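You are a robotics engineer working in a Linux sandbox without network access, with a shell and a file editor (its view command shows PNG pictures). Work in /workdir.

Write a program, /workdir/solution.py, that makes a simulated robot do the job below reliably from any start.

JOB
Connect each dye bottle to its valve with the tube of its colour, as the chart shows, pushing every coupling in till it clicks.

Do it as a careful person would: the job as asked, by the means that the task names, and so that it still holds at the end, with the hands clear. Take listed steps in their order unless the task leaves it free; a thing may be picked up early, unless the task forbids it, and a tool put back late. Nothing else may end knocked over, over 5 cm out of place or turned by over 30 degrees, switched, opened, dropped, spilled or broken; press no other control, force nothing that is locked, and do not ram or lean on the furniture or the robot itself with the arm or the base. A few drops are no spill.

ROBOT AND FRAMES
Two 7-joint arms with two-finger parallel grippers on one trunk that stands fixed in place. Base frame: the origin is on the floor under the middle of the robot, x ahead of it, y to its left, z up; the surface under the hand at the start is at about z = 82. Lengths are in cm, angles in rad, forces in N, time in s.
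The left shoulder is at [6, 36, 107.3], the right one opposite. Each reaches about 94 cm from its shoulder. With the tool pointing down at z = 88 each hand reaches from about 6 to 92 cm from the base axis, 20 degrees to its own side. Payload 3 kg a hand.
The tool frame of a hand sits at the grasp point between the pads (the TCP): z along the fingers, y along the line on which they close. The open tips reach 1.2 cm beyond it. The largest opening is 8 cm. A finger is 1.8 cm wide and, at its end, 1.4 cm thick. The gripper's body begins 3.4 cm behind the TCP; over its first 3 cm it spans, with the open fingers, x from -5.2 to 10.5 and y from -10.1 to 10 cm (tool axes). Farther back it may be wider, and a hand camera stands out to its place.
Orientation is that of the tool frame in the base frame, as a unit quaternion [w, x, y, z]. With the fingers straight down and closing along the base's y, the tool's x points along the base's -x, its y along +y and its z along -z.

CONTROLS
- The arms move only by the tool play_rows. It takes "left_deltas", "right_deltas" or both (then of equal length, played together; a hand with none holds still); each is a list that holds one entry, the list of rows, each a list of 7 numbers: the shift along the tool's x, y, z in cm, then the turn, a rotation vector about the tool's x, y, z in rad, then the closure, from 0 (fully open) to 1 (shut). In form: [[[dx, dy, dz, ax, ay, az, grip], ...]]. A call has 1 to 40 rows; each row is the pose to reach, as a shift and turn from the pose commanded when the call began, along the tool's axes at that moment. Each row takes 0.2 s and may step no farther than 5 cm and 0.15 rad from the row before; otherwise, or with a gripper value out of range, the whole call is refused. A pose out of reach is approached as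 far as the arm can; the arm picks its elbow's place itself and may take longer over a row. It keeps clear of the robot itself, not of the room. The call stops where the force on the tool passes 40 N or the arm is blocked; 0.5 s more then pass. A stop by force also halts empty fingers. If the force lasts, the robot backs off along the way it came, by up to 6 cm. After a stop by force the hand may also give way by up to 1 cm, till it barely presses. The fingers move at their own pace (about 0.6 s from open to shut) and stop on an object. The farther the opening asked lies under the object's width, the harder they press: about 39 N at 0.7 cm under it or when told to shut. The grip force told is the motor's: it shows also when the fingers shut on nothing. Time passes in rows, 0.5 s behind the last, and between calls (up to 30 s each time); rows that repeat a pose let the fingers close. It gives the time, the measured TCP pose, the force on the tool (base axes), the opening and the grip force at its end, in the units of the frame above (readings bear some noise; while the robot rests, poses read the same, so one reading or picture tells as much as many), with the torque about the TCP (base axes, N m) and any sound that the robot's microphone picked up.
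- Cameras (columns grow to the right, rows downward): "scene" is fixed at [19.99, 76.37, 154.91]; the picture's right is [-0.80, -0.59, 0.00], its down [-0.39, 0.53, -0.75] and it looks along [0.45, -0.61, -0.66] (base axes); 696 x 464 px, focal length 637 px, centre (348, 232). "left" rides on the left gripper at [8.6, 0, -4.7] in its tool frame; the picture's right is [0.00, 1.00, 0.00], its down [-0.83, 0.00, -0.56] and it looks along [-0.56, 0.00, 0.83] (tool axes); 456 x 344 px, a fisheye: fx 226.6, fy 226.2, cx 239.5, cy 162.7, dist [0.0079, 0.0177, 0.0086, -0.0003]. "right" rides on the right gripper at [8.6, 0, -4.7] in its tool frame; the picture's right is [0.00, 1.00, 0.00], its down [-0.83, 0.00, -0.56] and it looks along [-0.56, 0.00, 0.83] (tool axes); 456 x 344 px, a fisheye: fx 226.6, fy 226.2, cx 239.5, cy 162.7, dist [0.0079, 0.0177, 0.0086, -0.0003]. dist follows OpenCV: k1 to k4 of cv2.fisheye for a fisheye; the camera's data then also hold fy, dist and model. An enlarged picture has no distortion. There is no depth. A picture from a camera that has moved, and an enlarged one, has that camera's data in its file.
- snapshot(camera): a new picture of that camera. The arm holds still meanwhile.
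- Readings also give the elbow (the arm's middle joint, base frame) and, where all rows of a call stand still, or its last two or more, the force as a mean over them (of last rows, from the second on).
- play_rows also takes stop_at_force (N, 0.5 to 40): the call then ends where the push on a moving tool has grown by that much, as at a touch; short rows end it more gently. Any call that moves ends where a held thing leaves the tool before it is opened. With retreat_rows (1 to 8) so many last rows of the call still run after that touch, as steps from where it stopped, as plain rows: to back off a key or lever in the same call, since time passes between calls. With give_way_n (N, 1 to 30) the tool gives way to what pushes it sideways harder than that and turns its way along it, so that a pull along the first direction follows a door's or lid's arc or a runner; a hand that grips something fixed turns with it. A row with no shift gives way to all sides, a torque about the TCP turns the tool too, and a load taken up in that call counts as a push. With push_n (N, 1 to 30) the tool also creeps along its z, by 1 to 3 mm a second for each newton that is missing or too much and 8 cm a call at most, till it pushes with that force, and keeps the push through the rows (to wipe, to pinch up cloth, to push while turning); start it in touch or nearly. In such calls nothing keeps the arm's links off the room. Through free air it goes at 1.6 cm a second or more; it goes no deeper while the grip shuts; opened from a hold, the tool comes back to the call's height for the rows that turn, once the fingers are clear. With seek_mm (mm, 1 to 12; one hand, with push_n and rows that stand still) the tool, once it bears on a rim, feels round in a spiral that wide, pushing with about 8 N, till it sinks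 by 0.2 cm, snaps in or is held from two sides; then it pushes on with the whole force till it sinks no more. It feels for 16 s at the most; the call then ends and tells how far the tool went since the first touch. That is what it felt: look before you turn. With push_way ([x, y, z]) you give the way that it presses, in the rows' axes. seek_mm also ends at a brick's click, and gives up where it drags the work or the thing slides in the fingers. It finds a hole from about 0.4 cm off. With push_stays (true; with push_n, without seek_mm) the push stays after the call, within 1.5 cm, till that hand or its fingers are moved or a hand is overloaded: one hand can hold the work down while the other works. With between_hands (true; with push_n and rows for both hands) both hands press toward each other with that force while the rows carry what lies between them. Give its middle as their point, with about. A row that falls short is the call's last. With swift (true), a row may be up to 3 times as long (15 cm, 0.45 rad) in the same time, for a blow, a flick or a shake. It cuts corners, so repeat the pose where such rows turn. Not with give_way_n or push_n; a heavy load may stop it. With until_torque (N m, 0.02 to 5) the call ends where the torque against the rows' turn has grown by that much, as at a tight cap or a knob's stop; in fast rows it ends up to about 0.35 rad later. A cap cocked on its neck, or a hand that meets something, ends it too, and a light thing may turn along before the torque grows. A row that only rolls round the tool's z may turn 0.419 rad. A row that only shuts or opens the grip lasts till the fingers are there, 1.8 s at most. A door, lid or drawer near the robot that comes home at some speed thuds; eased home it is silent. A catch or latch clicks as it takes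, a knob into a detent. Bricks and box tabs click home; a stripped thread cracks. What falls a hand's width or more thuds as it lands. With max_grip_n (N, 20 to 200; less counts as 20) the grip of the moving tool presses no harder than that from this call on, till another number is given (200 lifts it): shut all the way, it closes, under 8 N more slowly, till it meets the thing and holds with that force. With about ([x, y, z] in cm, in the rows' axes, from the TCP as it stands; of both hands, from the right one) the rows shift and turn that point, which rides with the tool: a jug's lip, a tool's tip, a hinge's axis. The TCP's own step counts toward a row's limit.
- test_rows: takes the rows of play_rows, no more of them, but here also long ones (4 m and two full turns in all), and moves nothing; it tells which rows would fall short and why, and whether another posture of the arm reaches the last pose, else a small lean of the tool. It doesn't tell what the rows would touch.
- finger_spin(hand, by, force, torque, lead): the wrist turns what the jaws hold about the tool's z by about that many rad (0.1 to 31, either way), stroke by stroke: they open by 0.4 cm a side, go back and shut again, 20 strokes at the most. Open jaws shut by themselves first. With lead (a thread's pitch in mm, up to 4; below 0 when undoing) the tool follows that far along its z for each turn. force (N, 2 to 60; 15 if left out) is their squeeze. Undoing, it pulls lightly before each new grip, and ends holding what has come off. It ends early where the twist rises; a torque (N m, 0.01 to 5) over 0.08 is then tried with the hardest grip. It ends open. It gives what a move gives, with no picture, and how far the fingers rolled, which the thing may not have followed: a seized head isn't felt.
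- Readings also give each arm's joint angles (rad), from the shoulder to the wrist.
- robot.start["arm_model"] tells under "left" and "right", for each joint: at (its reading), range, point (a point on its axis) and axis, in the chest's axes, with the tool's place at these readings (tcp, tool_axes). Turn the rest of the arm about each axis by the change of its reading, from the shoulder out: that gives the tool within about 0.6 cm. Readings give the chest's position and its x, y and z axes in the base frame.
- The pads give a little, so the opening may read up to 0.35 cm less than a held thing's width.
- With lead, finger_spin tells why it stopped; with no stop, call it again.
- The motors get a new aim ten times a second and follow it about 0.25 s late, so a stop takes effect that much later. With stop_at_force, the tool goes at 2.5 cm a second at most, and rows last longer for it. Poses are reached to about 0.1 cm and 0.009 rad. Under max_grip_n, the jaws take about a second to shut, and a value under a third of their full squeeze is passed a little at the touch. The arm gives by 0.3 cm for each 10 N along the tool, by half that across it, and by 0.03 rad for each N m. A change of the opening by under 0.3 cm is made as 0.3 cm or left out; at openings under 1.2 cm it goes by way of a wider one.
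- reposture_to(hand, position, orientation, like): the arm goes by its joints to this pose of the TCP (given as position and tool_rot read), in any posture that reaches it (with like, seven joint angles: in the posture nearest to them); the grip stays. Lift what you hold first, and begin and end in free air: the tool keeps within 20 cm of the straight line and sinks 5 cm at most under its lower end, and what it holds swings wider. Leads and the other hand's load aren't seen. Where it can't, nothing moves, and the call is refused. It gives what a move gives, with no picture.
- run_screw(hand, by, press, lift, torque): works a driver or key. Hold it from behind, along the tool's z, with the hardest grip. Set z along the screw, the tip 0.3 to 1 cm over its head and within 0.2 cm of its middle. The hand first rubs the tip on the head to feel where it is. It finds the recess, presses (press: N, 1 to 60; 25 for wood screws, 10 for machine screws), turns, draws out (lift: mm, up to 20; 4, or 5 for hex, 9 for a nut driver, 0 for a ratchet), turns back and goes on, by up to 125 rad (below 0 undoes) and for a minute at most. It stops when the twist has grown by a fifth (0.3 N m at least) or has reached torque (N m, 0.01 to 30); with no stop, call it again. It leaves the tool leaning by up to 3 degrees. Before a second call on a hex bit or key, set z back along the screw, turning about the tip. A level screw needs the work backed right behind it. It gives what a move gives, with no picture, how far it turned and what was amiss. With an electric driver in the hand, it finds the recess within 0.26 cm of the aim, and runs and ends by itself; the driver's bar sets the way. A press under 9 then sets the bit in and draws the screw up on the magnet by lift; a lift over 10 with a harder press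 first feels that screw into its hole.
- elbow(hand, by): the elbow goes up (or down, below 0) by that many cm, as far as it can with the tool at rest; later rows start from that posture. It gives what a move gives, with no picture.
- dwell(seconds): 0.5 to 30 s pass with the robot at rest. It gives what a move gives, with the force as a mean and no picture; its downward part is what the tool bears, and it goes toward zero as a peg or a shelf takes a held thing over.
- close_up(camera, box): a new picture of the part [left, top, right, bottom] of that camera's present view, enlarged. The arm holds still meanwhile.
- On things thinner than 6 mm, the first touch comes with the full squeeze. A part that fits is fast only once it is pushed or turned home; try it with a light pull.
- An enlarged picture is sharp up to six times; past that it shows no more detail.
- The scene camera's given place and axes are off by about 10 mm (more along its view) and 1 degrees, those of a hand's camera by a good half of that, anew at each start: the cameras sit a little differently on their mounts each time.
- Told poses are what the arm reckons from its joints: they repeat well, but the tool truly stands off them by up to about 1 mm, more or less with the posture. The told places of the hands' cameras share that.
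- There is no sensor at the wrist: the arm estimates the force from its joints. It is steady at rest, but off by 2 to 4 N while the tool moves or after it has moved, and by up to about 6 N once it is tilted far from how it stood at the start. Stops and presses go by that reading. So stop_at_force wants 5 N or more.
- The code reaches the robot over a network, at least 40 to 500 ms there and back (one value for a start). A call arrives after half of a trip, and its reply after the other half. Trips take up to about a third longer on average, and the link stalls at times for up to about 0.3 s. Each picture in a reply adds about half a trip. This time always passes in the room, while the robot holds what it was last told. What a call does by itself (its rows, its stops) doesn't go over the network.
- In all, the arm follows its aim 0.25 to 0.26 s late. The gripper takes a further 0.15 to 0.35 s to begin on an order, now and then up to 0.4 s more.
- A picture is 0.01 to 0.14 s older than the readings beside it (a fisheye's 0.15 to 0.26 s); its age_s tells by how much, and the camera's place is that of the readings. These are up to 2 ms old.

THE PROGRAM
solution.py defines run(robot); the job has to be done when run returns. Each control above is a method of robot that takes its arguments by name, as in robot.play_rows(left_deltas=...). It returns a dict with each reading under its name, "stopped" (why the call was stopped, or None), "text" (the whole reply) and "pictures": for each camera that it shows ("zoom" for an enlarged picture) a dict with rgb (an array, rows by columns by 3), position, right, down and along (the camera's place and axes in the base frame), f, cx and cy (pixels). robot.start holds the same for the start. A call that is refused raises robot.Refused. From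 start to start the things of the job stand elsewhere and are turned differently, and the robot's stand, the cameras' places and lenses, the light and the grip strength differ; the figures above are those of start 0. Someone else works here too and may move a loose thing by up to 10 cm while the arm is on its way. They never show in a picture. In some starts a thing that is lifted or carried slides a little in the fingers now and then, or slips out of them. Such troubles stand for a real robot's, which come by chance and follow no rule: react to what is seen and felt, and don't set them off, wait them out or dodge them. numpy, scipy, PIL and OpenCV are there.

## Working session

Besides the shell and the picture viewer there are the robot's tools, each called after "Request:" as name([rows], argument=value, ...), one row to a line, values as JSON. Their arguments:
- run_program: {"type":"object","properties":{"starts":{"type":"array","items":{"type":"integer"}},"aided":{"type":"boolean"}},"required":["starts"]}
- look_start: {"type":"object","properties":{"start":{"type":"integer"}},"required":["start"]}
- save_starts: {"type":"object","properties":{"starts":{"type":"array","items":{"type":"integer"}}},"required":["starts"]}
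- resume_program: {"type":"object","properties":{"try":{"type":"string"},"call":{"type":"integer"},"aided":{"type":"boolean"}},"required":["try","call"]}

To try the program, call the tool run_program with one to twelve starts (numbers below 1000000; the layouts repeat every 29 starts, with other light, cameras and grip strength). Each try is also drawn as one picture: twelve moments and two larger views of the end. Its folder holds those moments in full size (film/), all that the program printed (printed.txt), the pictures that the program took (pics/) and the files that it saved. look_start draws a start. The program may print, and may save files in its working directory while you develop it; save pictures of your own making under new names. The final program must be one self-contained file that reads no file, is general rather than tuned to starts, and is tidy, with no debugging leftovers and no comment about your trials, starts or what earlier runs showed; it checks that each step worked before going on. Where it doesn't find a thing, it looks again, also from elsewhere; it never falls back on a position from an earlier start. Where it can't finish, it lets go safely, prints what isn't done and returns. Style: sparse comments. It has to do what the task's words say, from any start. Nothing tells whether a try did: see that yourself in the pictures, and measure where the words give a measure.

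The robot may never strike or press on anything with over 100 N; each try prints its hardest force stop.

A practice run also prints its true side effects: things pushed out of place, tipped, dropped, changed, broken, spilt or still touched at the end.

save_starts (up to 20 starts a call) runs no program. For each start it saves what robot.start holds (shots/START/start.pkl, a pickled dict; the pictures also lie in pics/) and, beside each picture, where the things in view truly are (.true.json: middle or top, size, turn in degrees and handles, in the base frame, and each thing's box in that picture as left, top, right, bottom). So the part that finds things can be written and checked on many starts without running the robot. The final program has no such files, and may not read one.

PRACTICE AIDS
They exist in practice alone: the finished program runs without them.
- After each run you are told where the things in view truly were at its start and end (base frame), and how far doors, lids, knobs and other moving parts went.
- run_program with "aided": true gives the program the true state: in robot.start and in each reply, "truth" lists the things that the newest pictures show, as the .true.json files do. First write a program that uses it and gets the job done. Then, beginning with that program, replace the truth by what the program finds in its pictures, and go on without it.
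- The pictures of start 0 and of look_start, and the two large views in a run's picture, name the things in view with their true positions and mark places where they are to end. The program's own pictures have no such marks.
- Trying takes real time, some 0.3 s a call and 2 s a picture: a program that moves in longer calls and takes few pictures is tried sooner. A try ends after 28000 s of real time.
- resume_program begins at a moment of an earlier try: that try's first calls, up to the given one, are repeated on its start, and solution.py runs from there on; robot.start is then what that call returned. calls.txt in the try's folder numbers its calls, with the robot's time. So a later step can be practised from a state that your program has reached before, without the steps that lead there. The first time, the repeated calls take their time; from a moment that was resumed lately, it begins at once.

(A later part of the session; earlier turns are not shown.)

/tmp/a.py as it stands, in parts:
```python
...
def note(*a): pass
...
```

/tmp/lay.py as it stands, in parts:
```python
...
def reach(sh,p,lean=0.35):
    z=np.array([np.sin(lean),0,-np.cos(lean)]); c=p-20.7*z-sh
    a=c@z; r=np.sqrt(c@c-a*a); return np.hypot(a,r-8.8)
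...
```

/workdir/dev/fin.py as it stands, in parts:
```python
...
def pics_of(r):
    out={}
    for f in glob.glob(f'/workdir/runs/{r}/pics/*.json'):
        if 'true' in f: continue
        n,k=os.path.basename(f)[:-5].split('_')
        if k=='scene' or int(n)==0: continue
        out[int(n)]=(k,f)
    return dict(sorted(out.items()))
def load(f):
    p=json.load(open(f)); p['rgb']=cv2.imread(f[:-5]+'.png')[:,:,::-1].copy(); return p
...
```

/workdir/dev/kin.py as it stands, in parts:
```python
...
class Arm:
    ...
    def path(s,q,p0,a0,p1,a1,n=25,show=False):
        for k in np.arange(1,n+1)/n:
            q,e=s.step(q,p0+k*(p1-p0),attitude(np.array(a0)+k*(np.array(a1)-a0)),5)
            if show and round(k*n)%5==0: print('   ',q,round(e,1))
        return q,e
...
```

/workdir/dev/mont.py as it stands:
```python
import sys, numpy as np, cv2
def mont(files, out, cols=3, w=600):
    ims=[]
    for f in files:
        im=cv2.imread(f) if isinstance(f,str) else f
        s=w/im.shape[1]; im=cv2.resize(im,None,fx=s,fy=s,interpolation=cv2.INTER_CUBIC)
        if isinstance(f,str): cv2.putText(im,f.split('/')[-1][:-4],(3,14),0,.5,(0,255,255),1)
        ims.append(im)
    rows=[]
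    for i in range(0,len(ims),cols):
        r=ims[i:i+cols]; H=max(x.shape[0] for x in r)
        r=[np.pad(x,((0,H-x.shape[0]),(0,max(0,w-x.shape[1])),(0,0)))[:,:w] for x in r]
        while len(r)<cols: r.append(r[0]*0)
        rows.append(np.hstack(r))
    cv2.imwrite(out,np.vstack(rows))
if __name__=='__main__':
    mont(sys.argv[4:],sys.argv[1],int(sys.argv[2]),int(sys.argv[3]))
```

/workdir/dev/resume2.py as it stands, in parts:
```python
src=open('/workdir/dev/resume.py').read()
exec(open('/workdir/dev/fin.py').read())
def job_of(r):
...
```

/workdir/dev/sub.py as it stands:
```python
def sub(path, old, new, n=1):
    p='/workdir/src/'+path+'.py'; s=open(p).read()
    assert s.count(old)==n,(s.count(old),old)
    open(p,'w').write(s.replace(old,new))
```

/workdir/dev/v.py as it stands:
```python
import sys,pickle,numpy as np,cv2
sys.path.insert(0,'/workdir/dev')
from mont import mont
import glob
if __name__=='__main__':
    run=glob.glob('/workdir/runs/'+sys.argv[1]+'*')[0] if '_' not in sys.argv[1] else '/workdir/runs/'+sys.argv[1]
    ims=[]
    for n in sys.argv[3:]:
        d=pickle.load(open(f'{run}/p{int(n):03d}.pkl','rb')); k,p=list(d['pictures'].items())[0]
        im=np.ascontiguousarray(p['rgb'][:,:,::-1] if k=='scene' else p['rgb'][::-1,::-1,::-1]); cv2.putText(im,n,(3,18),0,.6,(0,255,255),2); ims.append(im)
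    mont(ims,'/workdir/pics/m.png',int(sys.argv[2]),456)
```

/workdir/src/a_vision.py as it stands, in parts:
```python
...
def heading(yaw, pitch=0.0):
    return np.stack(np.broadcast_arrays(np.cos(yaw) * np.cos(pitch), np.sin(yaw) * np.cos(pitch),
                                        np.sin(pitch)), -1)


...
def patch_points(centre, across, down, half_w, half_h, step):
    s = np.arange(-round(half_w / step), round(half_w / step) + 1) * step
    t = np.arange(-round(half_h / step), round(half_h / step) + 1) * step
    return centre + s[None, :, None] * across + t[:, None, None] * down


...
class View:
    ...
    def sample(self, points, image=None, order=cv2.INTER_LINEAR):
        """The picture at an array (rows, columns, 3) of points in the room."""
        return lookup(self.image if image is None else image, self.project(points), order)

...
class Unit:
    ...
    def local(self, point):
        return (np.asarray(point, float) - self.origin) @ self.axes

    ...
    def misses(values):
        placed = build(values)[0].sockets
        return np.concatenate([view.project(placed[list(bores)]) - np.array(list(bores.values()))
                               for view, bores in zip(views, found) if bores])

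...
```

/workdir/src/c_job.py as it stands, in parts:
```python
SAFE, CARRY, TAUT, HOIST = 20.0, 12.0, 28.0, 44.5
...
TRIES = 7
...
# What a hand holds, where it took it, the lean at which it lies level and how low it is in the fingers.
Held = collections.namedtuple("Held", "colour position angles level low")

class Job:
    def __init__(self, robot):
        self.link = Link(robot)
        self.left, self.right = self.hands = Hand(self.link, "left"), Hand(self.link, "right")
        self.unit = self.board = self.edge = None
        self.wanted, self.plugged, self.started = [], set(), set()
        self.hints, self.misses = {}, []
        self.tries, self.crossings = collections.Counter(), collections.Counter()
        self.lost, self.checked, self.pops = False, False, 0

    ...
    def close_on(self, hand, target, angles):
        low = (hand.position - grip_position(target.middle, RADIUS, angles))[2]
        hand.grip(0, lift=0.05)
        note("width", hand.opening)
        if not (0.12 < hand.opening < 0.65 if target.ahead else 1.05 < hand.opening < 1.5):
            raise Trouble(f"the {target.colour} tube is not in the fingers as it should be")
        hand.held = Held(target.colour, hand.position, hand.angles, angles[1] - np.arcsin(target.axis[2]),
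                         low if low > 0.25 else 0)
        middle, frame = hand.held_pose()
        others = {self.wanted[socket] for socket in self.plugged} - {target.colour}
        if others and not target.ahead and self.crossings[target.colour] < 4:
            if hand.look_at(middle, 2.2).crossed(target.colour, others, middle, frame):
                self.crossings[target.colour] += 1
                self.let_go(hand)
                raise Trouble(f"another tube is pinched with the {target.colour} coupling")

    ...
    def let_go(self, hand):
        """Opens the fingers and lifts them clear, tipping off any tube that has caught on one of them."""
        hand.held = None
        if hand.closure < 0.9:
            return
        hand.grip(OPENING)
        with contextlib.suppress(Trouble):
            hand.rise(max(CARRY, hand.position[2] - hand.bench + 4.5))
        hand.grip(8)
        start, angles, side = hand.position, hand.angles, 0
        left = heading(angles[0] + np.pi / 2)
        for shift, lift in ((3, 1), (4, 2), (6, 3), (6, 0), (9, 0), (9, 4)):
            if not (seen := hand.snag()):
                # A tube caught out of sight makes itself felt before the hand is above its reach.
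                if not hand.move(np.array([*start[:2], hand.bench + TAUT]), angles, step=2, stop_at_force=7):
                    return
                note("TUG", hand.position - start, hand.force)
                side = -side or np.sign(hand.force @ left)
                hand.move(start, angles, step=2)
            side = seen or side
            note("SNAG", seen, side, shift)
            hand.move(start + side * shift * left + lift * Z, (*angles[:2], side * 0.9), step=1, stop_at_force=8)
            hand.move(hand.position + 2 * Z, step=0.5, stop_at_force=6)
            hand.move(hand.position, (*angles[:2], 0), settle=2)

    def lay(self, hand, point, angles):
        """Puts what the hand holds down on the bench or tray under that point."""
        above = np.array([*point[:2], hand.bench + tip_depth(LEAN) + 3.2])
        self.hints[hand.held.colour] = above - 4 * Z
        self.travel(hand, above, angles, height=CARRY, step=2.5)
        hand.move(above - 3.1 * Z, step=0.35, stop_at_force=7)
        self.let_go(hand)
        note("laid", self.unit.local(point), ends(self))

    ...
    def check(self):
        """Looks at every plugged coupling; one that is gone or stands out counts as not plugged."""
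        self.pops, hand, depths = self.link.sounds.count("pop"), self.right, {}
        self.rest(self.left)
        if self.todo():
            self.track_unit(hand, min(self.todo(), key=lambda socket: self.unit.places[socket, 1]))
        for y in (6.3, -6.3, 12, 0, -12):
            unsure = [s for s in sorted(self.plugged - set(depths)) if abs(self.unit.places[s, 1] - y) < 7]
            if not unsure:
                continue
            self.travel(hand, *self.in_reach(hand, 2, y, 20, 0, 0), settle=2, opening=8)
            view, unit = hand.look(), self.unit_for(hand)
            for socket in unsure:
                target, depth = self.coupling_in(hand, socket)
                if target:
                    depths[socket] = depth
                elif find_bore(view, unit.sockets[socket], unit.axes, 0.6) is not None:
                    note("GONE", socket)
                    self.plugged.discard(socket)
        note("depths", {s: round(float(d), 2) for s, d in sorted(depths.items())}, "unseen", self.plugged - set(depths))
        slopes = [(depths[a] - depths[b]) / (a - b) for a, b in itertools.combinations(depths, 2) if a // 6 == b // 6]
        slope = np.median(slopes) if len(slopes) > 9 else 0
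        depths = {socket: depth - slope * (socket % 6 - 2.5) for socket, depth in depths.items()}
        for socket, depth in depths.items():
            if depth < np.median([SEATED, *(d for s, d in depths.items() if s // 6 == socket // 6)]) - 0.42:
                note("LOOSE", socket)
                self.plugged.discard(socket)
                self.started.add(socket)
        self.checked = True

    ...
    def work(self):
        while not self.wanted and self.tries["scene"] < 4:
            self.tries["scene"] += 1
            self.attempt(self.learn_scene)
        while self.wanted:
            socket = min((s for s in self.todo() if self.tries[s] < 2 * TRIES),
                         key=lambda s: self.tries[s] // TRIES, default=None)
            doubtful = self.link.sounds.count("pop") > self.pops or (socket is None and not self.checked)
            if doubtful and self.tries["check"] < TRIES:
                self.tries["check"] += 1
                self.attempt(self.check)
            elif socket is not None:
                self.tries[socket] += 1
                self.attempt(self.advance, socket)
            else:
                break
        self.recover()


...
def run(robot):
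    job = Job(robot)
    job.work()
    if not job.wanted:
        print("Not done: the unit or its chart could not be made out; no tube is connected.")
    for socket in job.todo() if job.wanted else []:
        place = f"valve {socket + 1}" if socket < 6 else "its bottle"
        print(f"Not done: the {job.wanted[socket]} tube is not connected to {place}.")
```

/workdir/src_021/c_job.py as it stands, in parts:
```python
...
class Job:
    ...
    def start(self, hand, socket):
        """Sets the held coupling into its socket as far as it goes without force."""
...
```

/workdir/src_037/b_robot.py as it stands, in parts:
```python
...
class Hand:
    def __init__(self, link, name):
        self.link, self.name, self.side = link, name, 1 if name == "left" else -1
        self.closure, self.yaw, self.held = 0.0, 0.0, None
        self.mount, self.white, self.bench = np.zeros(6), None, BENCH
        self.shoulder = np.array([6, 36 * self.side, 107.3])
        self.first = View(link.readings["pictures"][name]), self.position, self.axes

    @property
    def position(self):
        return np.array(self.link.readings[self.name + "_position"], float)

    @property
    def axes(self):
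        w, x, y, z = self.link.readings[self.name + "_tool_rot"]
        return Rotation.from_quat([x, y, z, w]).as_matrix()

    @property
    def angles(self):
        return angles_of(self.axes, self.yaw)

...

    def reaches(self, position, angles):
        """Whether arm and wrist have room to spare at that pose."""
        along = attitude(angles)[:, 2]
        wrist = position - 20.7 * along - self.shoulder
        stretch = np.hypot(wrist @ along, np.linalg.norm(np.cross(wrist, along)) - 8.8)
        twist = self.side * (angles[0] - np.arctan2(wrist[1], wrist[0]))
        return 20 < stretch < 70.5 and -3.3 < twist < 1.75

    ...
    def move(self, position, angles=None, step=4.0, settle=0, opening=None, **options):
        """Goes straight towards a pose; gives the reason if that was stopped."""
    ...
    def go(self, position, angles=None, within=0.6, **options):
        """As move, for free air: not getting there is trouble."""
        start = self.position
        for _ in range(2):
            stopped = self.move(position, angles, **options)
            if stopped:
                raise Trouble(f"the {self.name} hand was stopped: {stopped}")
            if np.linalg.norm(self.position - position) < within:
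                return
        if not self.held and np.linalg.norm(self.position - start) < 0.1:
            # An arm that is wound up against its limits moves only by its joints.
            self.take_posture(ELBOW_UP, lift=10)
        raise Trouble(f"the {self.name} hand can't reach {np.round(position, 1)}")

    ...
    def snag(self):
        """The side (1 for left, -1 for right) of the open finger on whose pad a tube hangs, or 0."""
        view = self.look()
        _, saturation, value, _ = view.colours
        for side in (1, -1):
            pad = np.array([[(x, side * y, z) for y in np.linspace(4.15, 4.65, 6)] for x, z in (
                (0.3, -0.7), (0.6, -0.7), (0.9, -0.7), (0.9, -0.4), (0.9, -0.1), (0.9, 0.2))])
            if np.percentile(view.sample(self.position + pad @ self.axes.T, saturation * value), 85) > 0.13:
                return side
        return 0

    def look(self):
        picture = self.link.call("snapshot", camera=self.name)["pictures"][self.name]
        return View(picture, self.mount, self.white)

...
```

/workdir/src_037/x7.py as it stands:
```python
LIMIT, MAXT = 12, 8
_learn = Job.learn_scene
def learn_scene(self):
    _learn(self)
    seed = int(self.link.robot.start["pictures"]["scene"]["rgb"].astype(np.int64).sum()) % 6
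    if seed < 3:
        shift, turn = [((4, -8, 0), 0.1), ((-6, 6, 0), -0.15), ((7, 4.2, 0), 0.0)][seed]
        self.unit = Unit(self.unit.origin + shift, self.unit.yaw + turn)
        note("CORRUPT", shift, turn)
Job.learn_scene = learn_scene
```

```bash
cd /workdir && cat > /tmp/e.py <<'EOF'
import sys; sys.path.insert(0,'/workdir/dev')
from sub import sub
s=open('/workdir/src/c_job.py').read()
a=s.index("        start, angles, side = hand.position, hand.angles, 0\n"); b=s.index("    def lay(self")
sub('c_job', s[a:b], '''        start, angles, lift = hand.position, hand.angles, 1
        ahead, left = heading(angles[0]), heading(angles[0] + np.pi / 2)
        for shift in (3, 4.5, 6, 7.5, 9, 9):
            if not (side := hand.snag()):
                # A tube caught out of sight makes itself felt before the hand is above its reach.
                slack = hand.torque
                if not hand.move(np.array([*start[:2], hand.bench + TAUT]), angles, step=2, stop_at_force=7):
                    return
                side = hand.snag() or np.sign((slack - hand.torque) @ ahead)
                note("TUG", hand.position - start, hand.force, slack, hand.torque, side)
                lift, self.tugged = np.clip(hand.position[2] - start[2] - 3, -1, 4), True
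                hand.move(start, angles, step=2)
            note("SNAG", side, shift, float(lift))
            taut = hand.move(start + side * shift * left + lift * Z, (*angles[:2], side * 0.9), step=1, stop_at_force=8)
            note("tilted", hand.position - start, hand.angles, hand.force, bool(taut))
            lift = max(lift - 2, -1) if taut else min(lift + 1.5, 4)
            hand.move(hand.position + 2 * (Z + side * left), step=0.3, stop_at_force=6)
            hand.move(hand.position, (*angles[:2], 0), settle=2)

''')
sub('c_job', "self.lost, self.checked, self.pops = False, False, 0", "self.lost, self.checked, self.tugged, self.pops = False, False, False, 0")
sub('c_job', '''        self.pops, hand, depths = self.link.sounds.count("pop"), self.right, {}
''', '''        self.tugged, self.pops = False, self.link.sounds.count("pop")
        hand, depths = self.right, {}
''')
sub('c_job', '''            doubtful = self.link.sounds.count("pop") > self.pops or (socket is None and not self.checked)
            if doubtful and self.tries["check"] < TRIES:''', '''            pulled = self.tugged or self.link.sounds.count("pop") > self.pops
            if (pulled or socket is None and not self.checked) and self.tries["check"] < 2 * TRIES:''')
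sub('c_job', '''Held = collections.namedtuple("Held", "colour position angles level low")''', '''Held = collections.namedtuple("Held", "colour position angles level low by_tube")''')
sub('c_job', '''                         low if low > 0.25 else 0)''', '''                         low if low > 0.25 else 0, bool(target.ahead))''')
sub('c_job', '''        print(f"Not done: the {job.wanted[socket]} tube is not connected to {place}.")''',
 '''        print(f"Not done: the {job.wanted[socket]} tube is not connected to {place}.")
    if job.plugged and not job.checked:
        print("Not done: the couplings that were plugged in could not be checked at the end.")''')
sub('b_robot', '''    def reaches(self''', '''    @property
    def torque(self):
        return np.array(self.link.readings[self.name + "_torque"], float)

    def reaches(self''')
sub('b_robot', '''        start = self.position
        for _ in range(2):
            stopped = self.move(position, angles, **options)''', '''        start = self.position
        if self.held and self.held.by_tube:
            # A tube taken by its middle may be caught in others and would drag the unit along.
            options["stop_at_force"] = 8
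        for _ in range(2):
            stopped = self.move(position, angles, **options)''')
s=open('/workdir/src/b_robot.py').read()
a=s.index("        for side in (1, -1):\n            pad"); b=s.index("    def look(self")
sub('b_robot', s[a:b], '''        coloured = saturation * np.maximum(1, 2.3 * value)
        for side in (1, -1):
            for face in (patch_points(np.array([0.4, 4.0 * side, -0.5]), X, Z, 0.5, 0.5, 0.1),
                         patch_points(np.array([0.9, 4.4 * side, -0.3]), Y, Z, 0.2, 0.5, 0.1)):
                if np.percentile(view.sample(self.position + face @ self.axes.T, coloured), 85) > 0.3:
                    return side
        return 0

''')
EOF
python /tmp/e.py && cat > /tmp/probe.py <<'EOF'
def run(robot):
    job = Job(robot); h = job.right; h.closure = 1.0
    grip, rise, snag = h.grip, h.rise, h.snag
    def once(*a, **k): h.closure = 0.0
    h.grip, h.rise = once, once
    forced = FORCED
    h.snag = lambda: (lambda s: forced.pop(0) if forced else s)(snag())
    job.let_go(h); h.look(); note("end", job.unit.local(h.position), h.force)
EOF
(cat src/x8.py; echo "FORCED = [0, -1]"; cat /tmp/probe.py) > src/x7.py; ./mk.sh src/x7.py; python - <<'EOF'
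import pickle, numpy as np
D=pickle.load(open('/tmp/snag.pkl','rb'))
XS=np.arange(-0.9,0.91,0.1); ZS=np.arange(1.0,-1.61,-0.1)
m=((XS>=-0.15)&(XS<=.95))[None]&((ZS>=-1.05)&(ZS<=0.05))[:,None]
f=sorted(((float(np.percentile((d[4]*np.maximum(1,2.3*d[5]))[m],85)),d[0][4:],d[1]) for d in D),reverse=True)
print([(round(a,2),b,c) for a,b,c in f[:10]])
EOF
```

```text
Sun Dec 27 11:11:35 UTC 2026
[(0.44, 'start129', 549), (0.42, 'start129', 562), (0.38, 'start129', 543), (0.34, 'start122', 53), (0.26, 'start133', 423), (0.24, 'start133', 406), (0.24, 'start128', 714), (0.23, 'start129', 740), (0.22, 'start131', 182), (0.21, 'start131', 408)]
```

Request:
resume_program(try="037_start129", call=485)

```text
start 129: the program ran to its end; ended at 1101 s after 20 calls; force stops 0; side effects: du base is still touched; du red tube is still touched; picture: runs/040_start129/film.png
truly, at the start (base frame, cm): red tube middle [45.7, -21.1, 82.8]; red coupling middle [56.1, -18.8, 83.2], turned -89.0 degrees; red coupling middle [56.2, -22.8, 83.2], turned -89.0 degrees; yellow tube middle [41.9, 31.0, 82.8]; yellow coupling middle [52.5, 32.6, 83.2], turned -93.0 degrees; yellow coupling middle [52.3, 28.6, 83.2], turned -93.0 degrees; blue tube middle [42.7, 47.0, 82.8]; blue coupling middle [53.3, 48.5, 83.2], turned -93.0 degrees; blue coupling middle [53.1, 44.5, 83.2], turned -93.0 degrees; green tube middle [45.8, -29.0, 82.8]; green coupling middle [56.3, -26.8, 83.2], turned -89.0 degrees; green coupling middle [56.3, -30.8, 83.2], turned -89.0 degrees; orange tube middle [42.3, 39.0, 82.8]; orange coupling middle [52.9, 40.5, 83.2], turned -93.0 degrees; orange coupling middle [52.7, 36.6, 83.2], turned -93.0 degrees; purple tube middle [45.5,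 -13.1, 82.8]
truly, at the end (base frame, cm): red tube middle [45.1, 16.3, 86.4]; red coupling middle [48.4, 9.0, 84.6], turned -89.0 degrees; red coupling middle [56.6, 17.5, 90.8], turned -89.0 degrees; yellow tube middle [44.4, 12.1, 85.0]; yellow coupling middle [48.3, 17.4, 84.6], turned -89.0 degrees; yellow coupling middle [56.7, 13.3, 90.8], turned -89.0 degrees; blue tube middle [35.4, -2.4, 83.0]; blue coupling middle [48.6, 0.6, 84.6], turned -89.0 degrees; blue coupling middle [38.4, -15.0, 83.2], turned -144.0 degrees; green tube middle [45.4, 4.9, 88.0]; green coupling middle [48.4, 13.2, 84.6], turned -88.0 degrees; green coupling middle [56.7, 4.9, 90.8], turned -89.0 degrees; orange tube middle [42.3, 38.9, 82.8]; orange coupling middle [52.9, 40.5, 83.2], turned -93.0 degrees; orange coupling middle [52.7, 36.5, 83.2], turned -93.0 degrees; purple tube middle [44.5, -2.0, 85.4]
```

```bash
cd /workdir; r=$(ls runs | tail -1); cat runs/$r/printed.txt; cat runs/$r/log.txt | cut -c1-220; python dev/v.py $r 4 $(seq 1 $(ls runs/$r/*.pkl | wc -l))
```

```text
#3 p2 t1071 TUG [0.07, -0.1, 2.39] [1.6, -0.4, -4.7] [0.05, -0.15, 0.03] [-0.08, 0.21, -0.04] -1
#4 p2 t1073 SNAG -1 3 -0.61
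#5 p2 t1075 tilted [0.15, -3.12, -0.6] [0.02, 0.25, -0.9] [0.8, -2.2, -3.4] False
#10 p4 t1083 TUG [0.25, -4.25, 3.24] [1.5, 1.9, -6.2] [-0.14, -0.02, 0.01] [-0.23, -0.09, -0.02] 1.0
#11 p4 t1085 SNAG 1.0 4.5 0.24
#12 p4 t1088 tilted [-0.09, 4.51, 0.29] [0.02, 0.25, 0.9] [-2.7, -0.9, 2.1] False
#17 p6 t1101 end [-1.32, -6.79, 25.39] [-0.7, -1.8, -1.4]
```

View /workdir/pics/m.png

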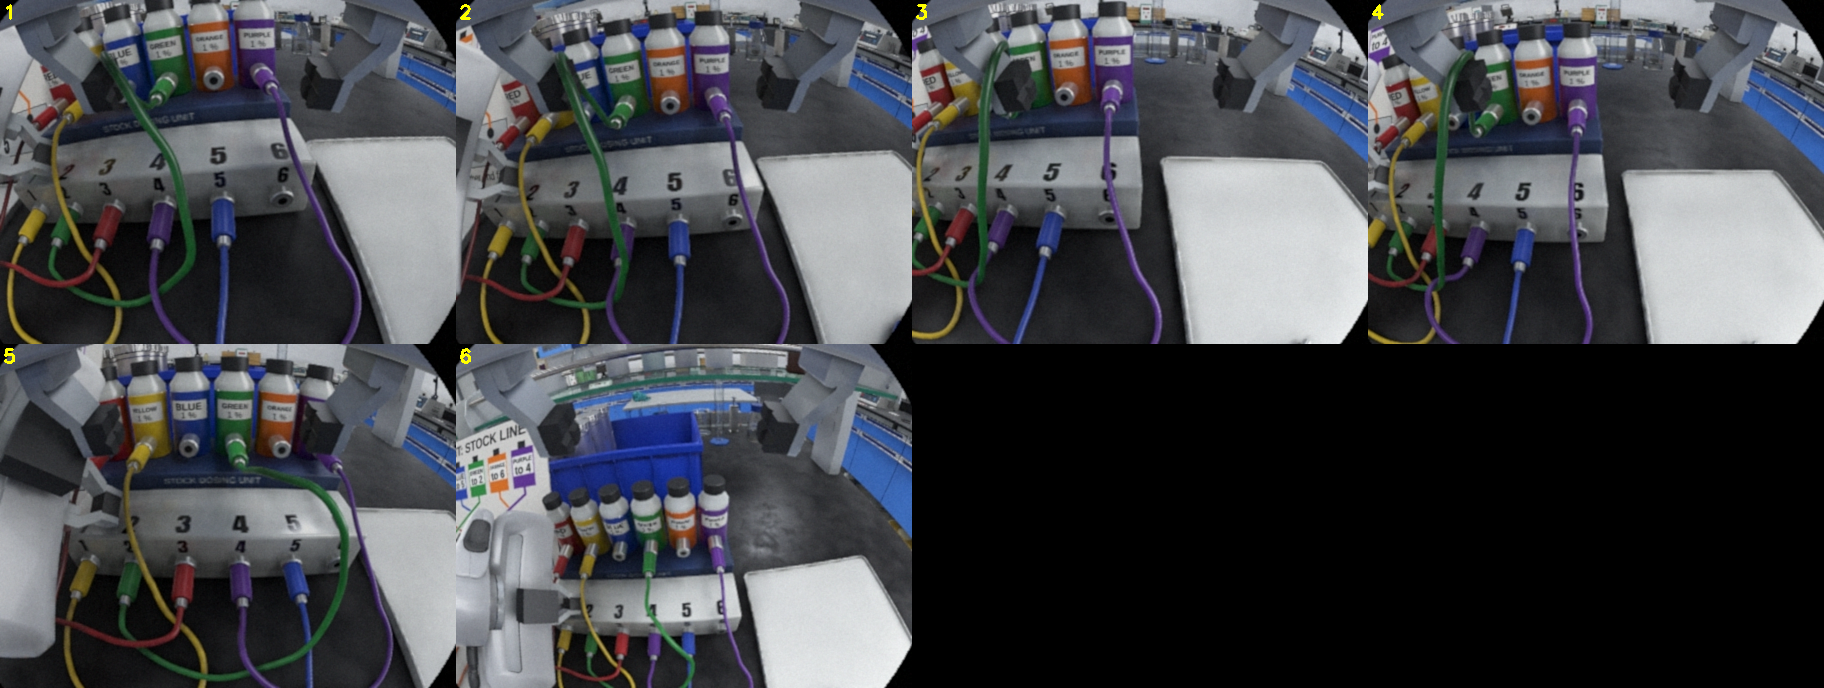

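```bash
cd /workdir && for s in $(seq 124 135); do [ $s = 129 ] || { echo "== $s"; cut -c1-130 runs/037_start$s/printed.txt; }; done; cat > dev/endview.py <<'EOF'
"""python dev/endview.py RUNPREFIX s1 s2 ... : the last check's two overviews and the zooms on the purple couplings"""
exec(open('/workdir/dev/fin.py').read())
rows=[]
for s in sys.argv[2:]:
    r=f'{sys.argv[1]}_start{s}'; P=list(pics_of(r).items()); tail=[]
    for n,(k,f) in P[::-1]:
        if k=='zoom': tail.append(f)
        if len(tail)==12: break
    ims=[cv2.resize(cv2.imread(f[:-5]+'.png'),(124,124),interpolation=cv2.INTER_AREA)[::-1,::-1].copy() for f in tail[::-1]]
    cv2.putText(ims[0],s,(2,14),0,.5,(0,255,255),2); rows.append(np.hstack(ims))
cv2.imwrite('/workdir/pics/m.png',np.vstack(rows))
EOF
python dev/endview.py 037 124 125 126 127 128 130 131 132 133 134 135
```

```text
== 124
Trying again: the purple tube is not in the fingers as it should be
Trying again: the purple coupling is not as it seemed
== 125
Trying again: the fingers don't get down to the blue tube
Trying again: the fingers don't get down to the orange tube
== 126
== 127
Trying again: the fingers don't get down to the orange tube
== 128
Trying again: the fingers don't get down to the orange tube
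== 130
Trying again: the fingers don't get down to the orange tube
== 131
== 132
Trying again: the fingers don't get down to the purple tube
Trying again: the fingers don't get down to the blue tube
Trying again: the fingers don't get down to the orange tube
== 133
Trying again: the fingers don't get down to the yellow tube
Trying again: the yellow tube is not in the fingers as it should be
Trying again: the fingers don't get down to the yellow tube
Trying again: another tube is pinched with the red coupling
Trying again: the purple coupling has slipped from the fingers
== 134
Trying again: the orange tube is not in the fingers as it should be
Trying again: the orange coupling is not as it seemed
== 135
Trying again: the sockets are not where the unit seemed to be
```

View /workdir/pics/m.png

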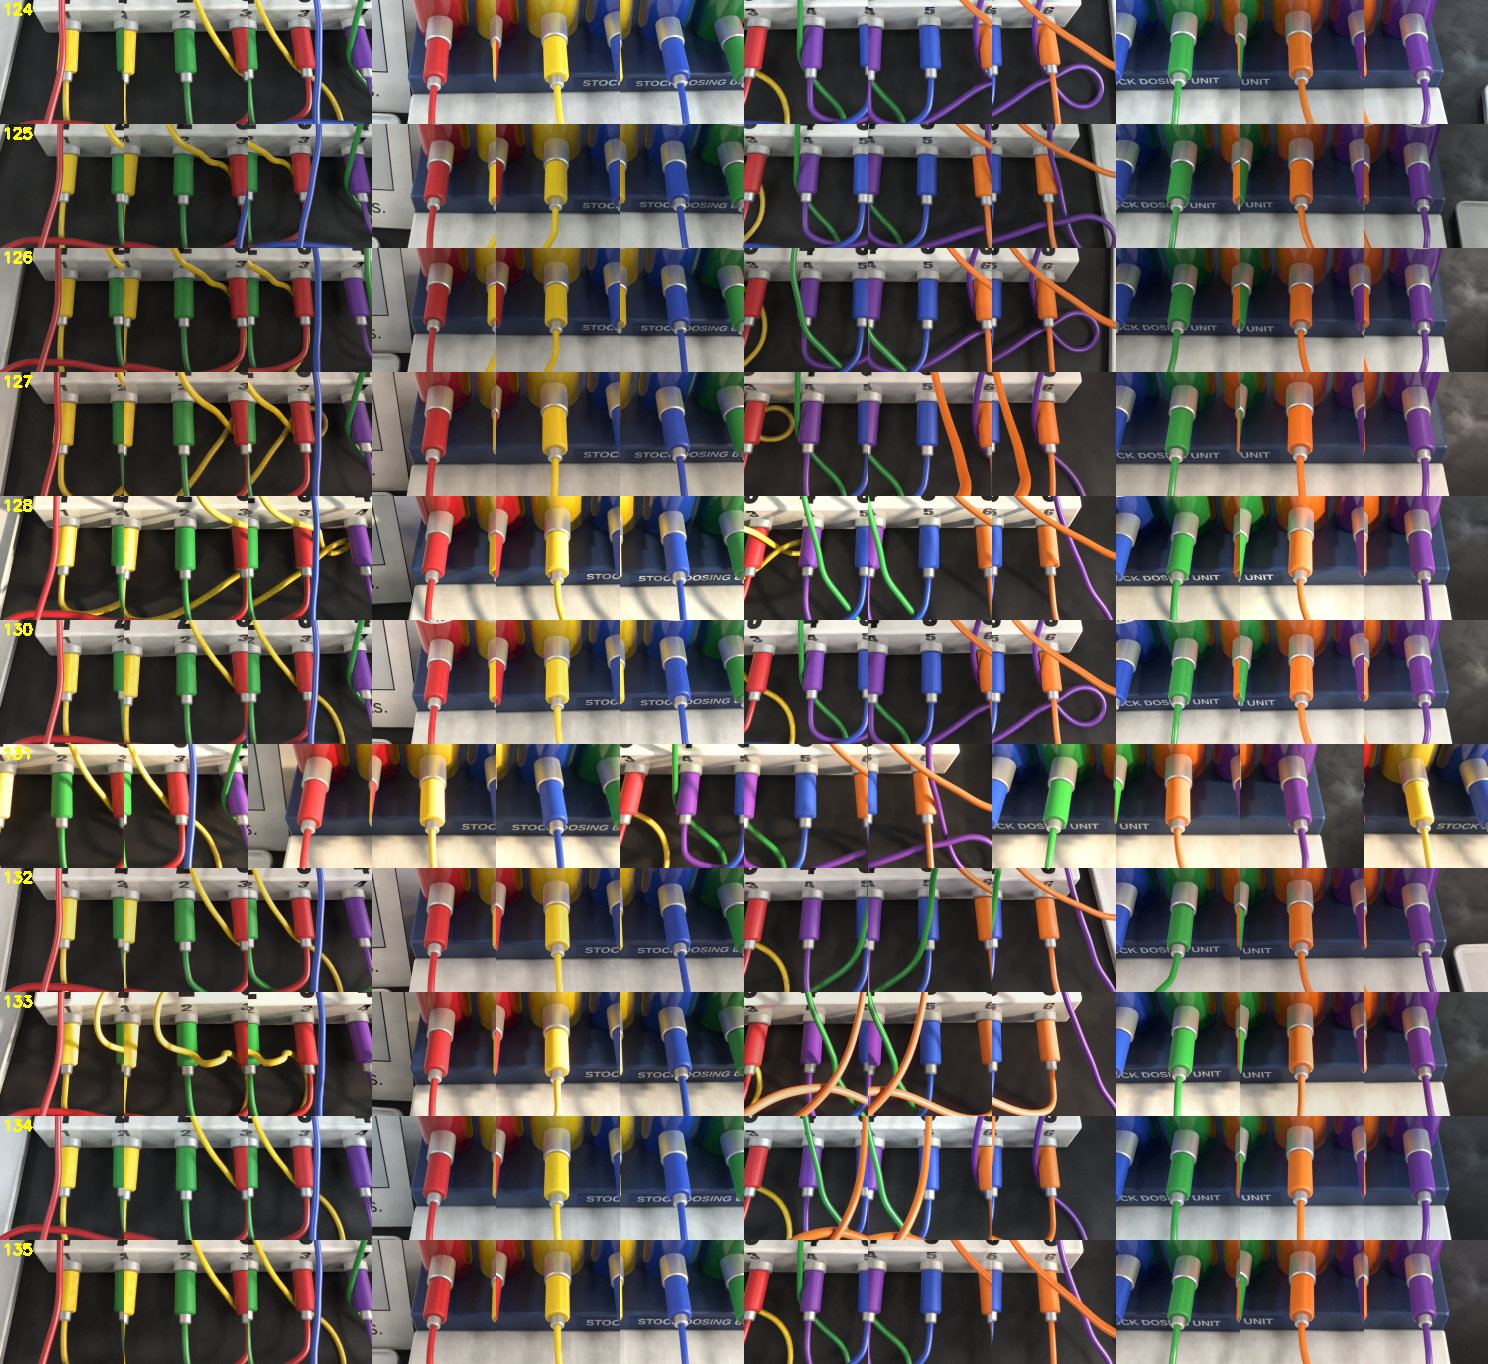

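```bash
cd /workdir && cat > /tmp/e.py <<'EOF'
import sys; sys.path.insert(0,'/workdir/dev')
from sub import sub
sub('c_job', "if hand.held and hand.opening > 0.12 and socket not in self.started:", "if hand.held and not hand.held.by_tube and hand.opening > 0.12 and socket not in self.started:")
sub('c_job', '''        self.close_on(hand, target, angles)
        self.misses.pop()
''', '''        self.close_on(hand, target, angles)
        if not target.ahead:
            self.misses.pop()
''')
sub('c_job', '''        """Puts down what a hand still holds and brings both hands clear."""''', '''        """Puts down a coupling that a hand still holds, lets a tube go and brings both hands clear."""''')
EOF
python /tmp/e.py && ./final.sh && python /tmp/lint.py; diff <(cat src_037/a_vision.py src_037/b_robot.py src_037/c_job.py | grep -v '^ *note(') solution.py; mkdir -p src_041 && cp src/a_vision.py src/b_robot.py src/c_job.py src_041/
```

```text
1447 solution.py
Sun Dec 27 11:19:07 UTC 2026
unread attrs set()
undefined set()
649a650,653
>     @property
>     def torque(self):
>         return np.array(self.link.readings[self.name + "_torque"], float)
> 
682a687,689
>         if self.held and self.held.by_tube:
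>             # A tube taken by its middle may be caught in others and would drag the unit along.
>             options["stop_at_force"] = 8
729a737
>         coloured = saturation * np.maximum(1, 2.3 * value)
731,734c739,742
<             pad = np.array([[(x, side * y, z) for y in np.linspace(4.15, 4.65, 6)] for x, z in (
<                 (0.3, -0.7), (0.6, -0.7), (0.9, -0.7), (0.9, -0.4), (0.9, -0.1), (0.9, 0.2))])
<             if np.percentile(view.sample(self.position + pad @ self.axes.T, saturation * value), 85) > 0.13:
<                 return side
---
>             for face in (patch_points(np.array([0.4, 4.0 * side, -0.5]), X, Z, 0.5, 0.5, 0.1),
>                          patch_points(np.array([0.9, 4.4 * side, -0.3]), Y, Z, 0.2, 0.5, 0.1)):
>                 if np.percentile(view.sample(self.position + face @ self.axes.T, coloured), 85) > 0.3:
>                     return side
771c779
< Held = collections.namedtuple("Held", "colour position angles level low")
---
> Held = collections.namedtuple("Held", "colour position angles level low by_tube")
782c790
<         self.lost, self.checked, self.pops = False, False, 0
---
>         self.lost, self.checked, self.tugged, self.pops = False, False, False, 0
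1076c1084
<                          low if low > 0.25 else 0)
---
>                          low if low > 0.25 else 0, bool(target.ahead))
1114c1122,1123
<         self.misses.pop()
---
>         if not target.ahead:
>             self.misses.pop()
1137,1140c1146,1149
<         start, angles, side = hand.position, hand.angles, 0
<         left = heading(angles[0] + np.pi / 2)
<         for shift, lift in ((3, 1), (4, 2), (6, 3), (6, 0), (9, 0), (9, 4)):
<             if not (seen := hand.snag()):
---
>         start, angles, lift = hand.position, hand.angles, 1
>         ahead, left = heading(angles[0]), heading(angles[0] + np.pi / 2)
>         for shift in (3, 4.5, 6, 7.5, 9, 9):
>             if not (side := hand.snag()):
1141a1151
>                 slack = hand.torque
1144c1154,1155
<                 side = -side or np.sign(hand.force @ left)
---
>                 side = hand.snag() or np.sign((slack - hand.torque) @ ahead)
>                 lift, self.tugged = np.clip(hand.position[2] - start[2] - 3, -1, 4), True
1146,1148c1157,1159
<             side = seen or side
<             hand.move(start + side * shift * left + lift * Z, (*angles[:2], side * 0.9), step=1, stop_at_force=8)
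<             hand.move(hand.position + 2 * Z, step=0.5, stop_at_force=6)
---
>             taut = hand.move(start + side * shift * left + lift * Z, (*angles[:2], side * 0.9), step=1, stop_at_force=8)
>             lift = max(lift - 2, -1) if taut else min(lift + 1.5, 4)
>             hand.move(hand.position + 2 * (Z + side * left), step=0.3, stop_at_force=6)
1350c1361,1362
<         self.pops, hand, depths = self.link.sounds.count("pop"), self.right, {}
---
>         self.tugged, self.pops = False, self.link.sounds.count("pop")
>         hand, depths = self.right, {}
1376c1388
<         """Puts down what a hand still holds and brings both hands clear."""
---
>         """Puts down a coupling that a hand still holds, lets a tube go and brings both hands clear."""
1379c1391
<                 if hand.held and hand.opening > 0.12 and socket not in self.started:
---
>                 if hand.held and not hand.held.by_tube and hand.opening > 0.12 and socket not in self.started:
1410,1411c1422,1423
<             doubtful = self.link.sounds.count("pop") > self.pops or (socket is None and not self.checked)
<             if doubtful and self.tries["check"] < TRIES:
---
>             pulled = self.tugged or self.link.sounds.count("pop") > self.pops
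>             if (pulled or socket is None and not self.checked) and self.tries["check"] < 2 * TRIES:
1433a1446,1447
>     if job.plugged and not job.checked:
>         print("Not done: the couplings that were plugged in could not be checked at the end.")
```

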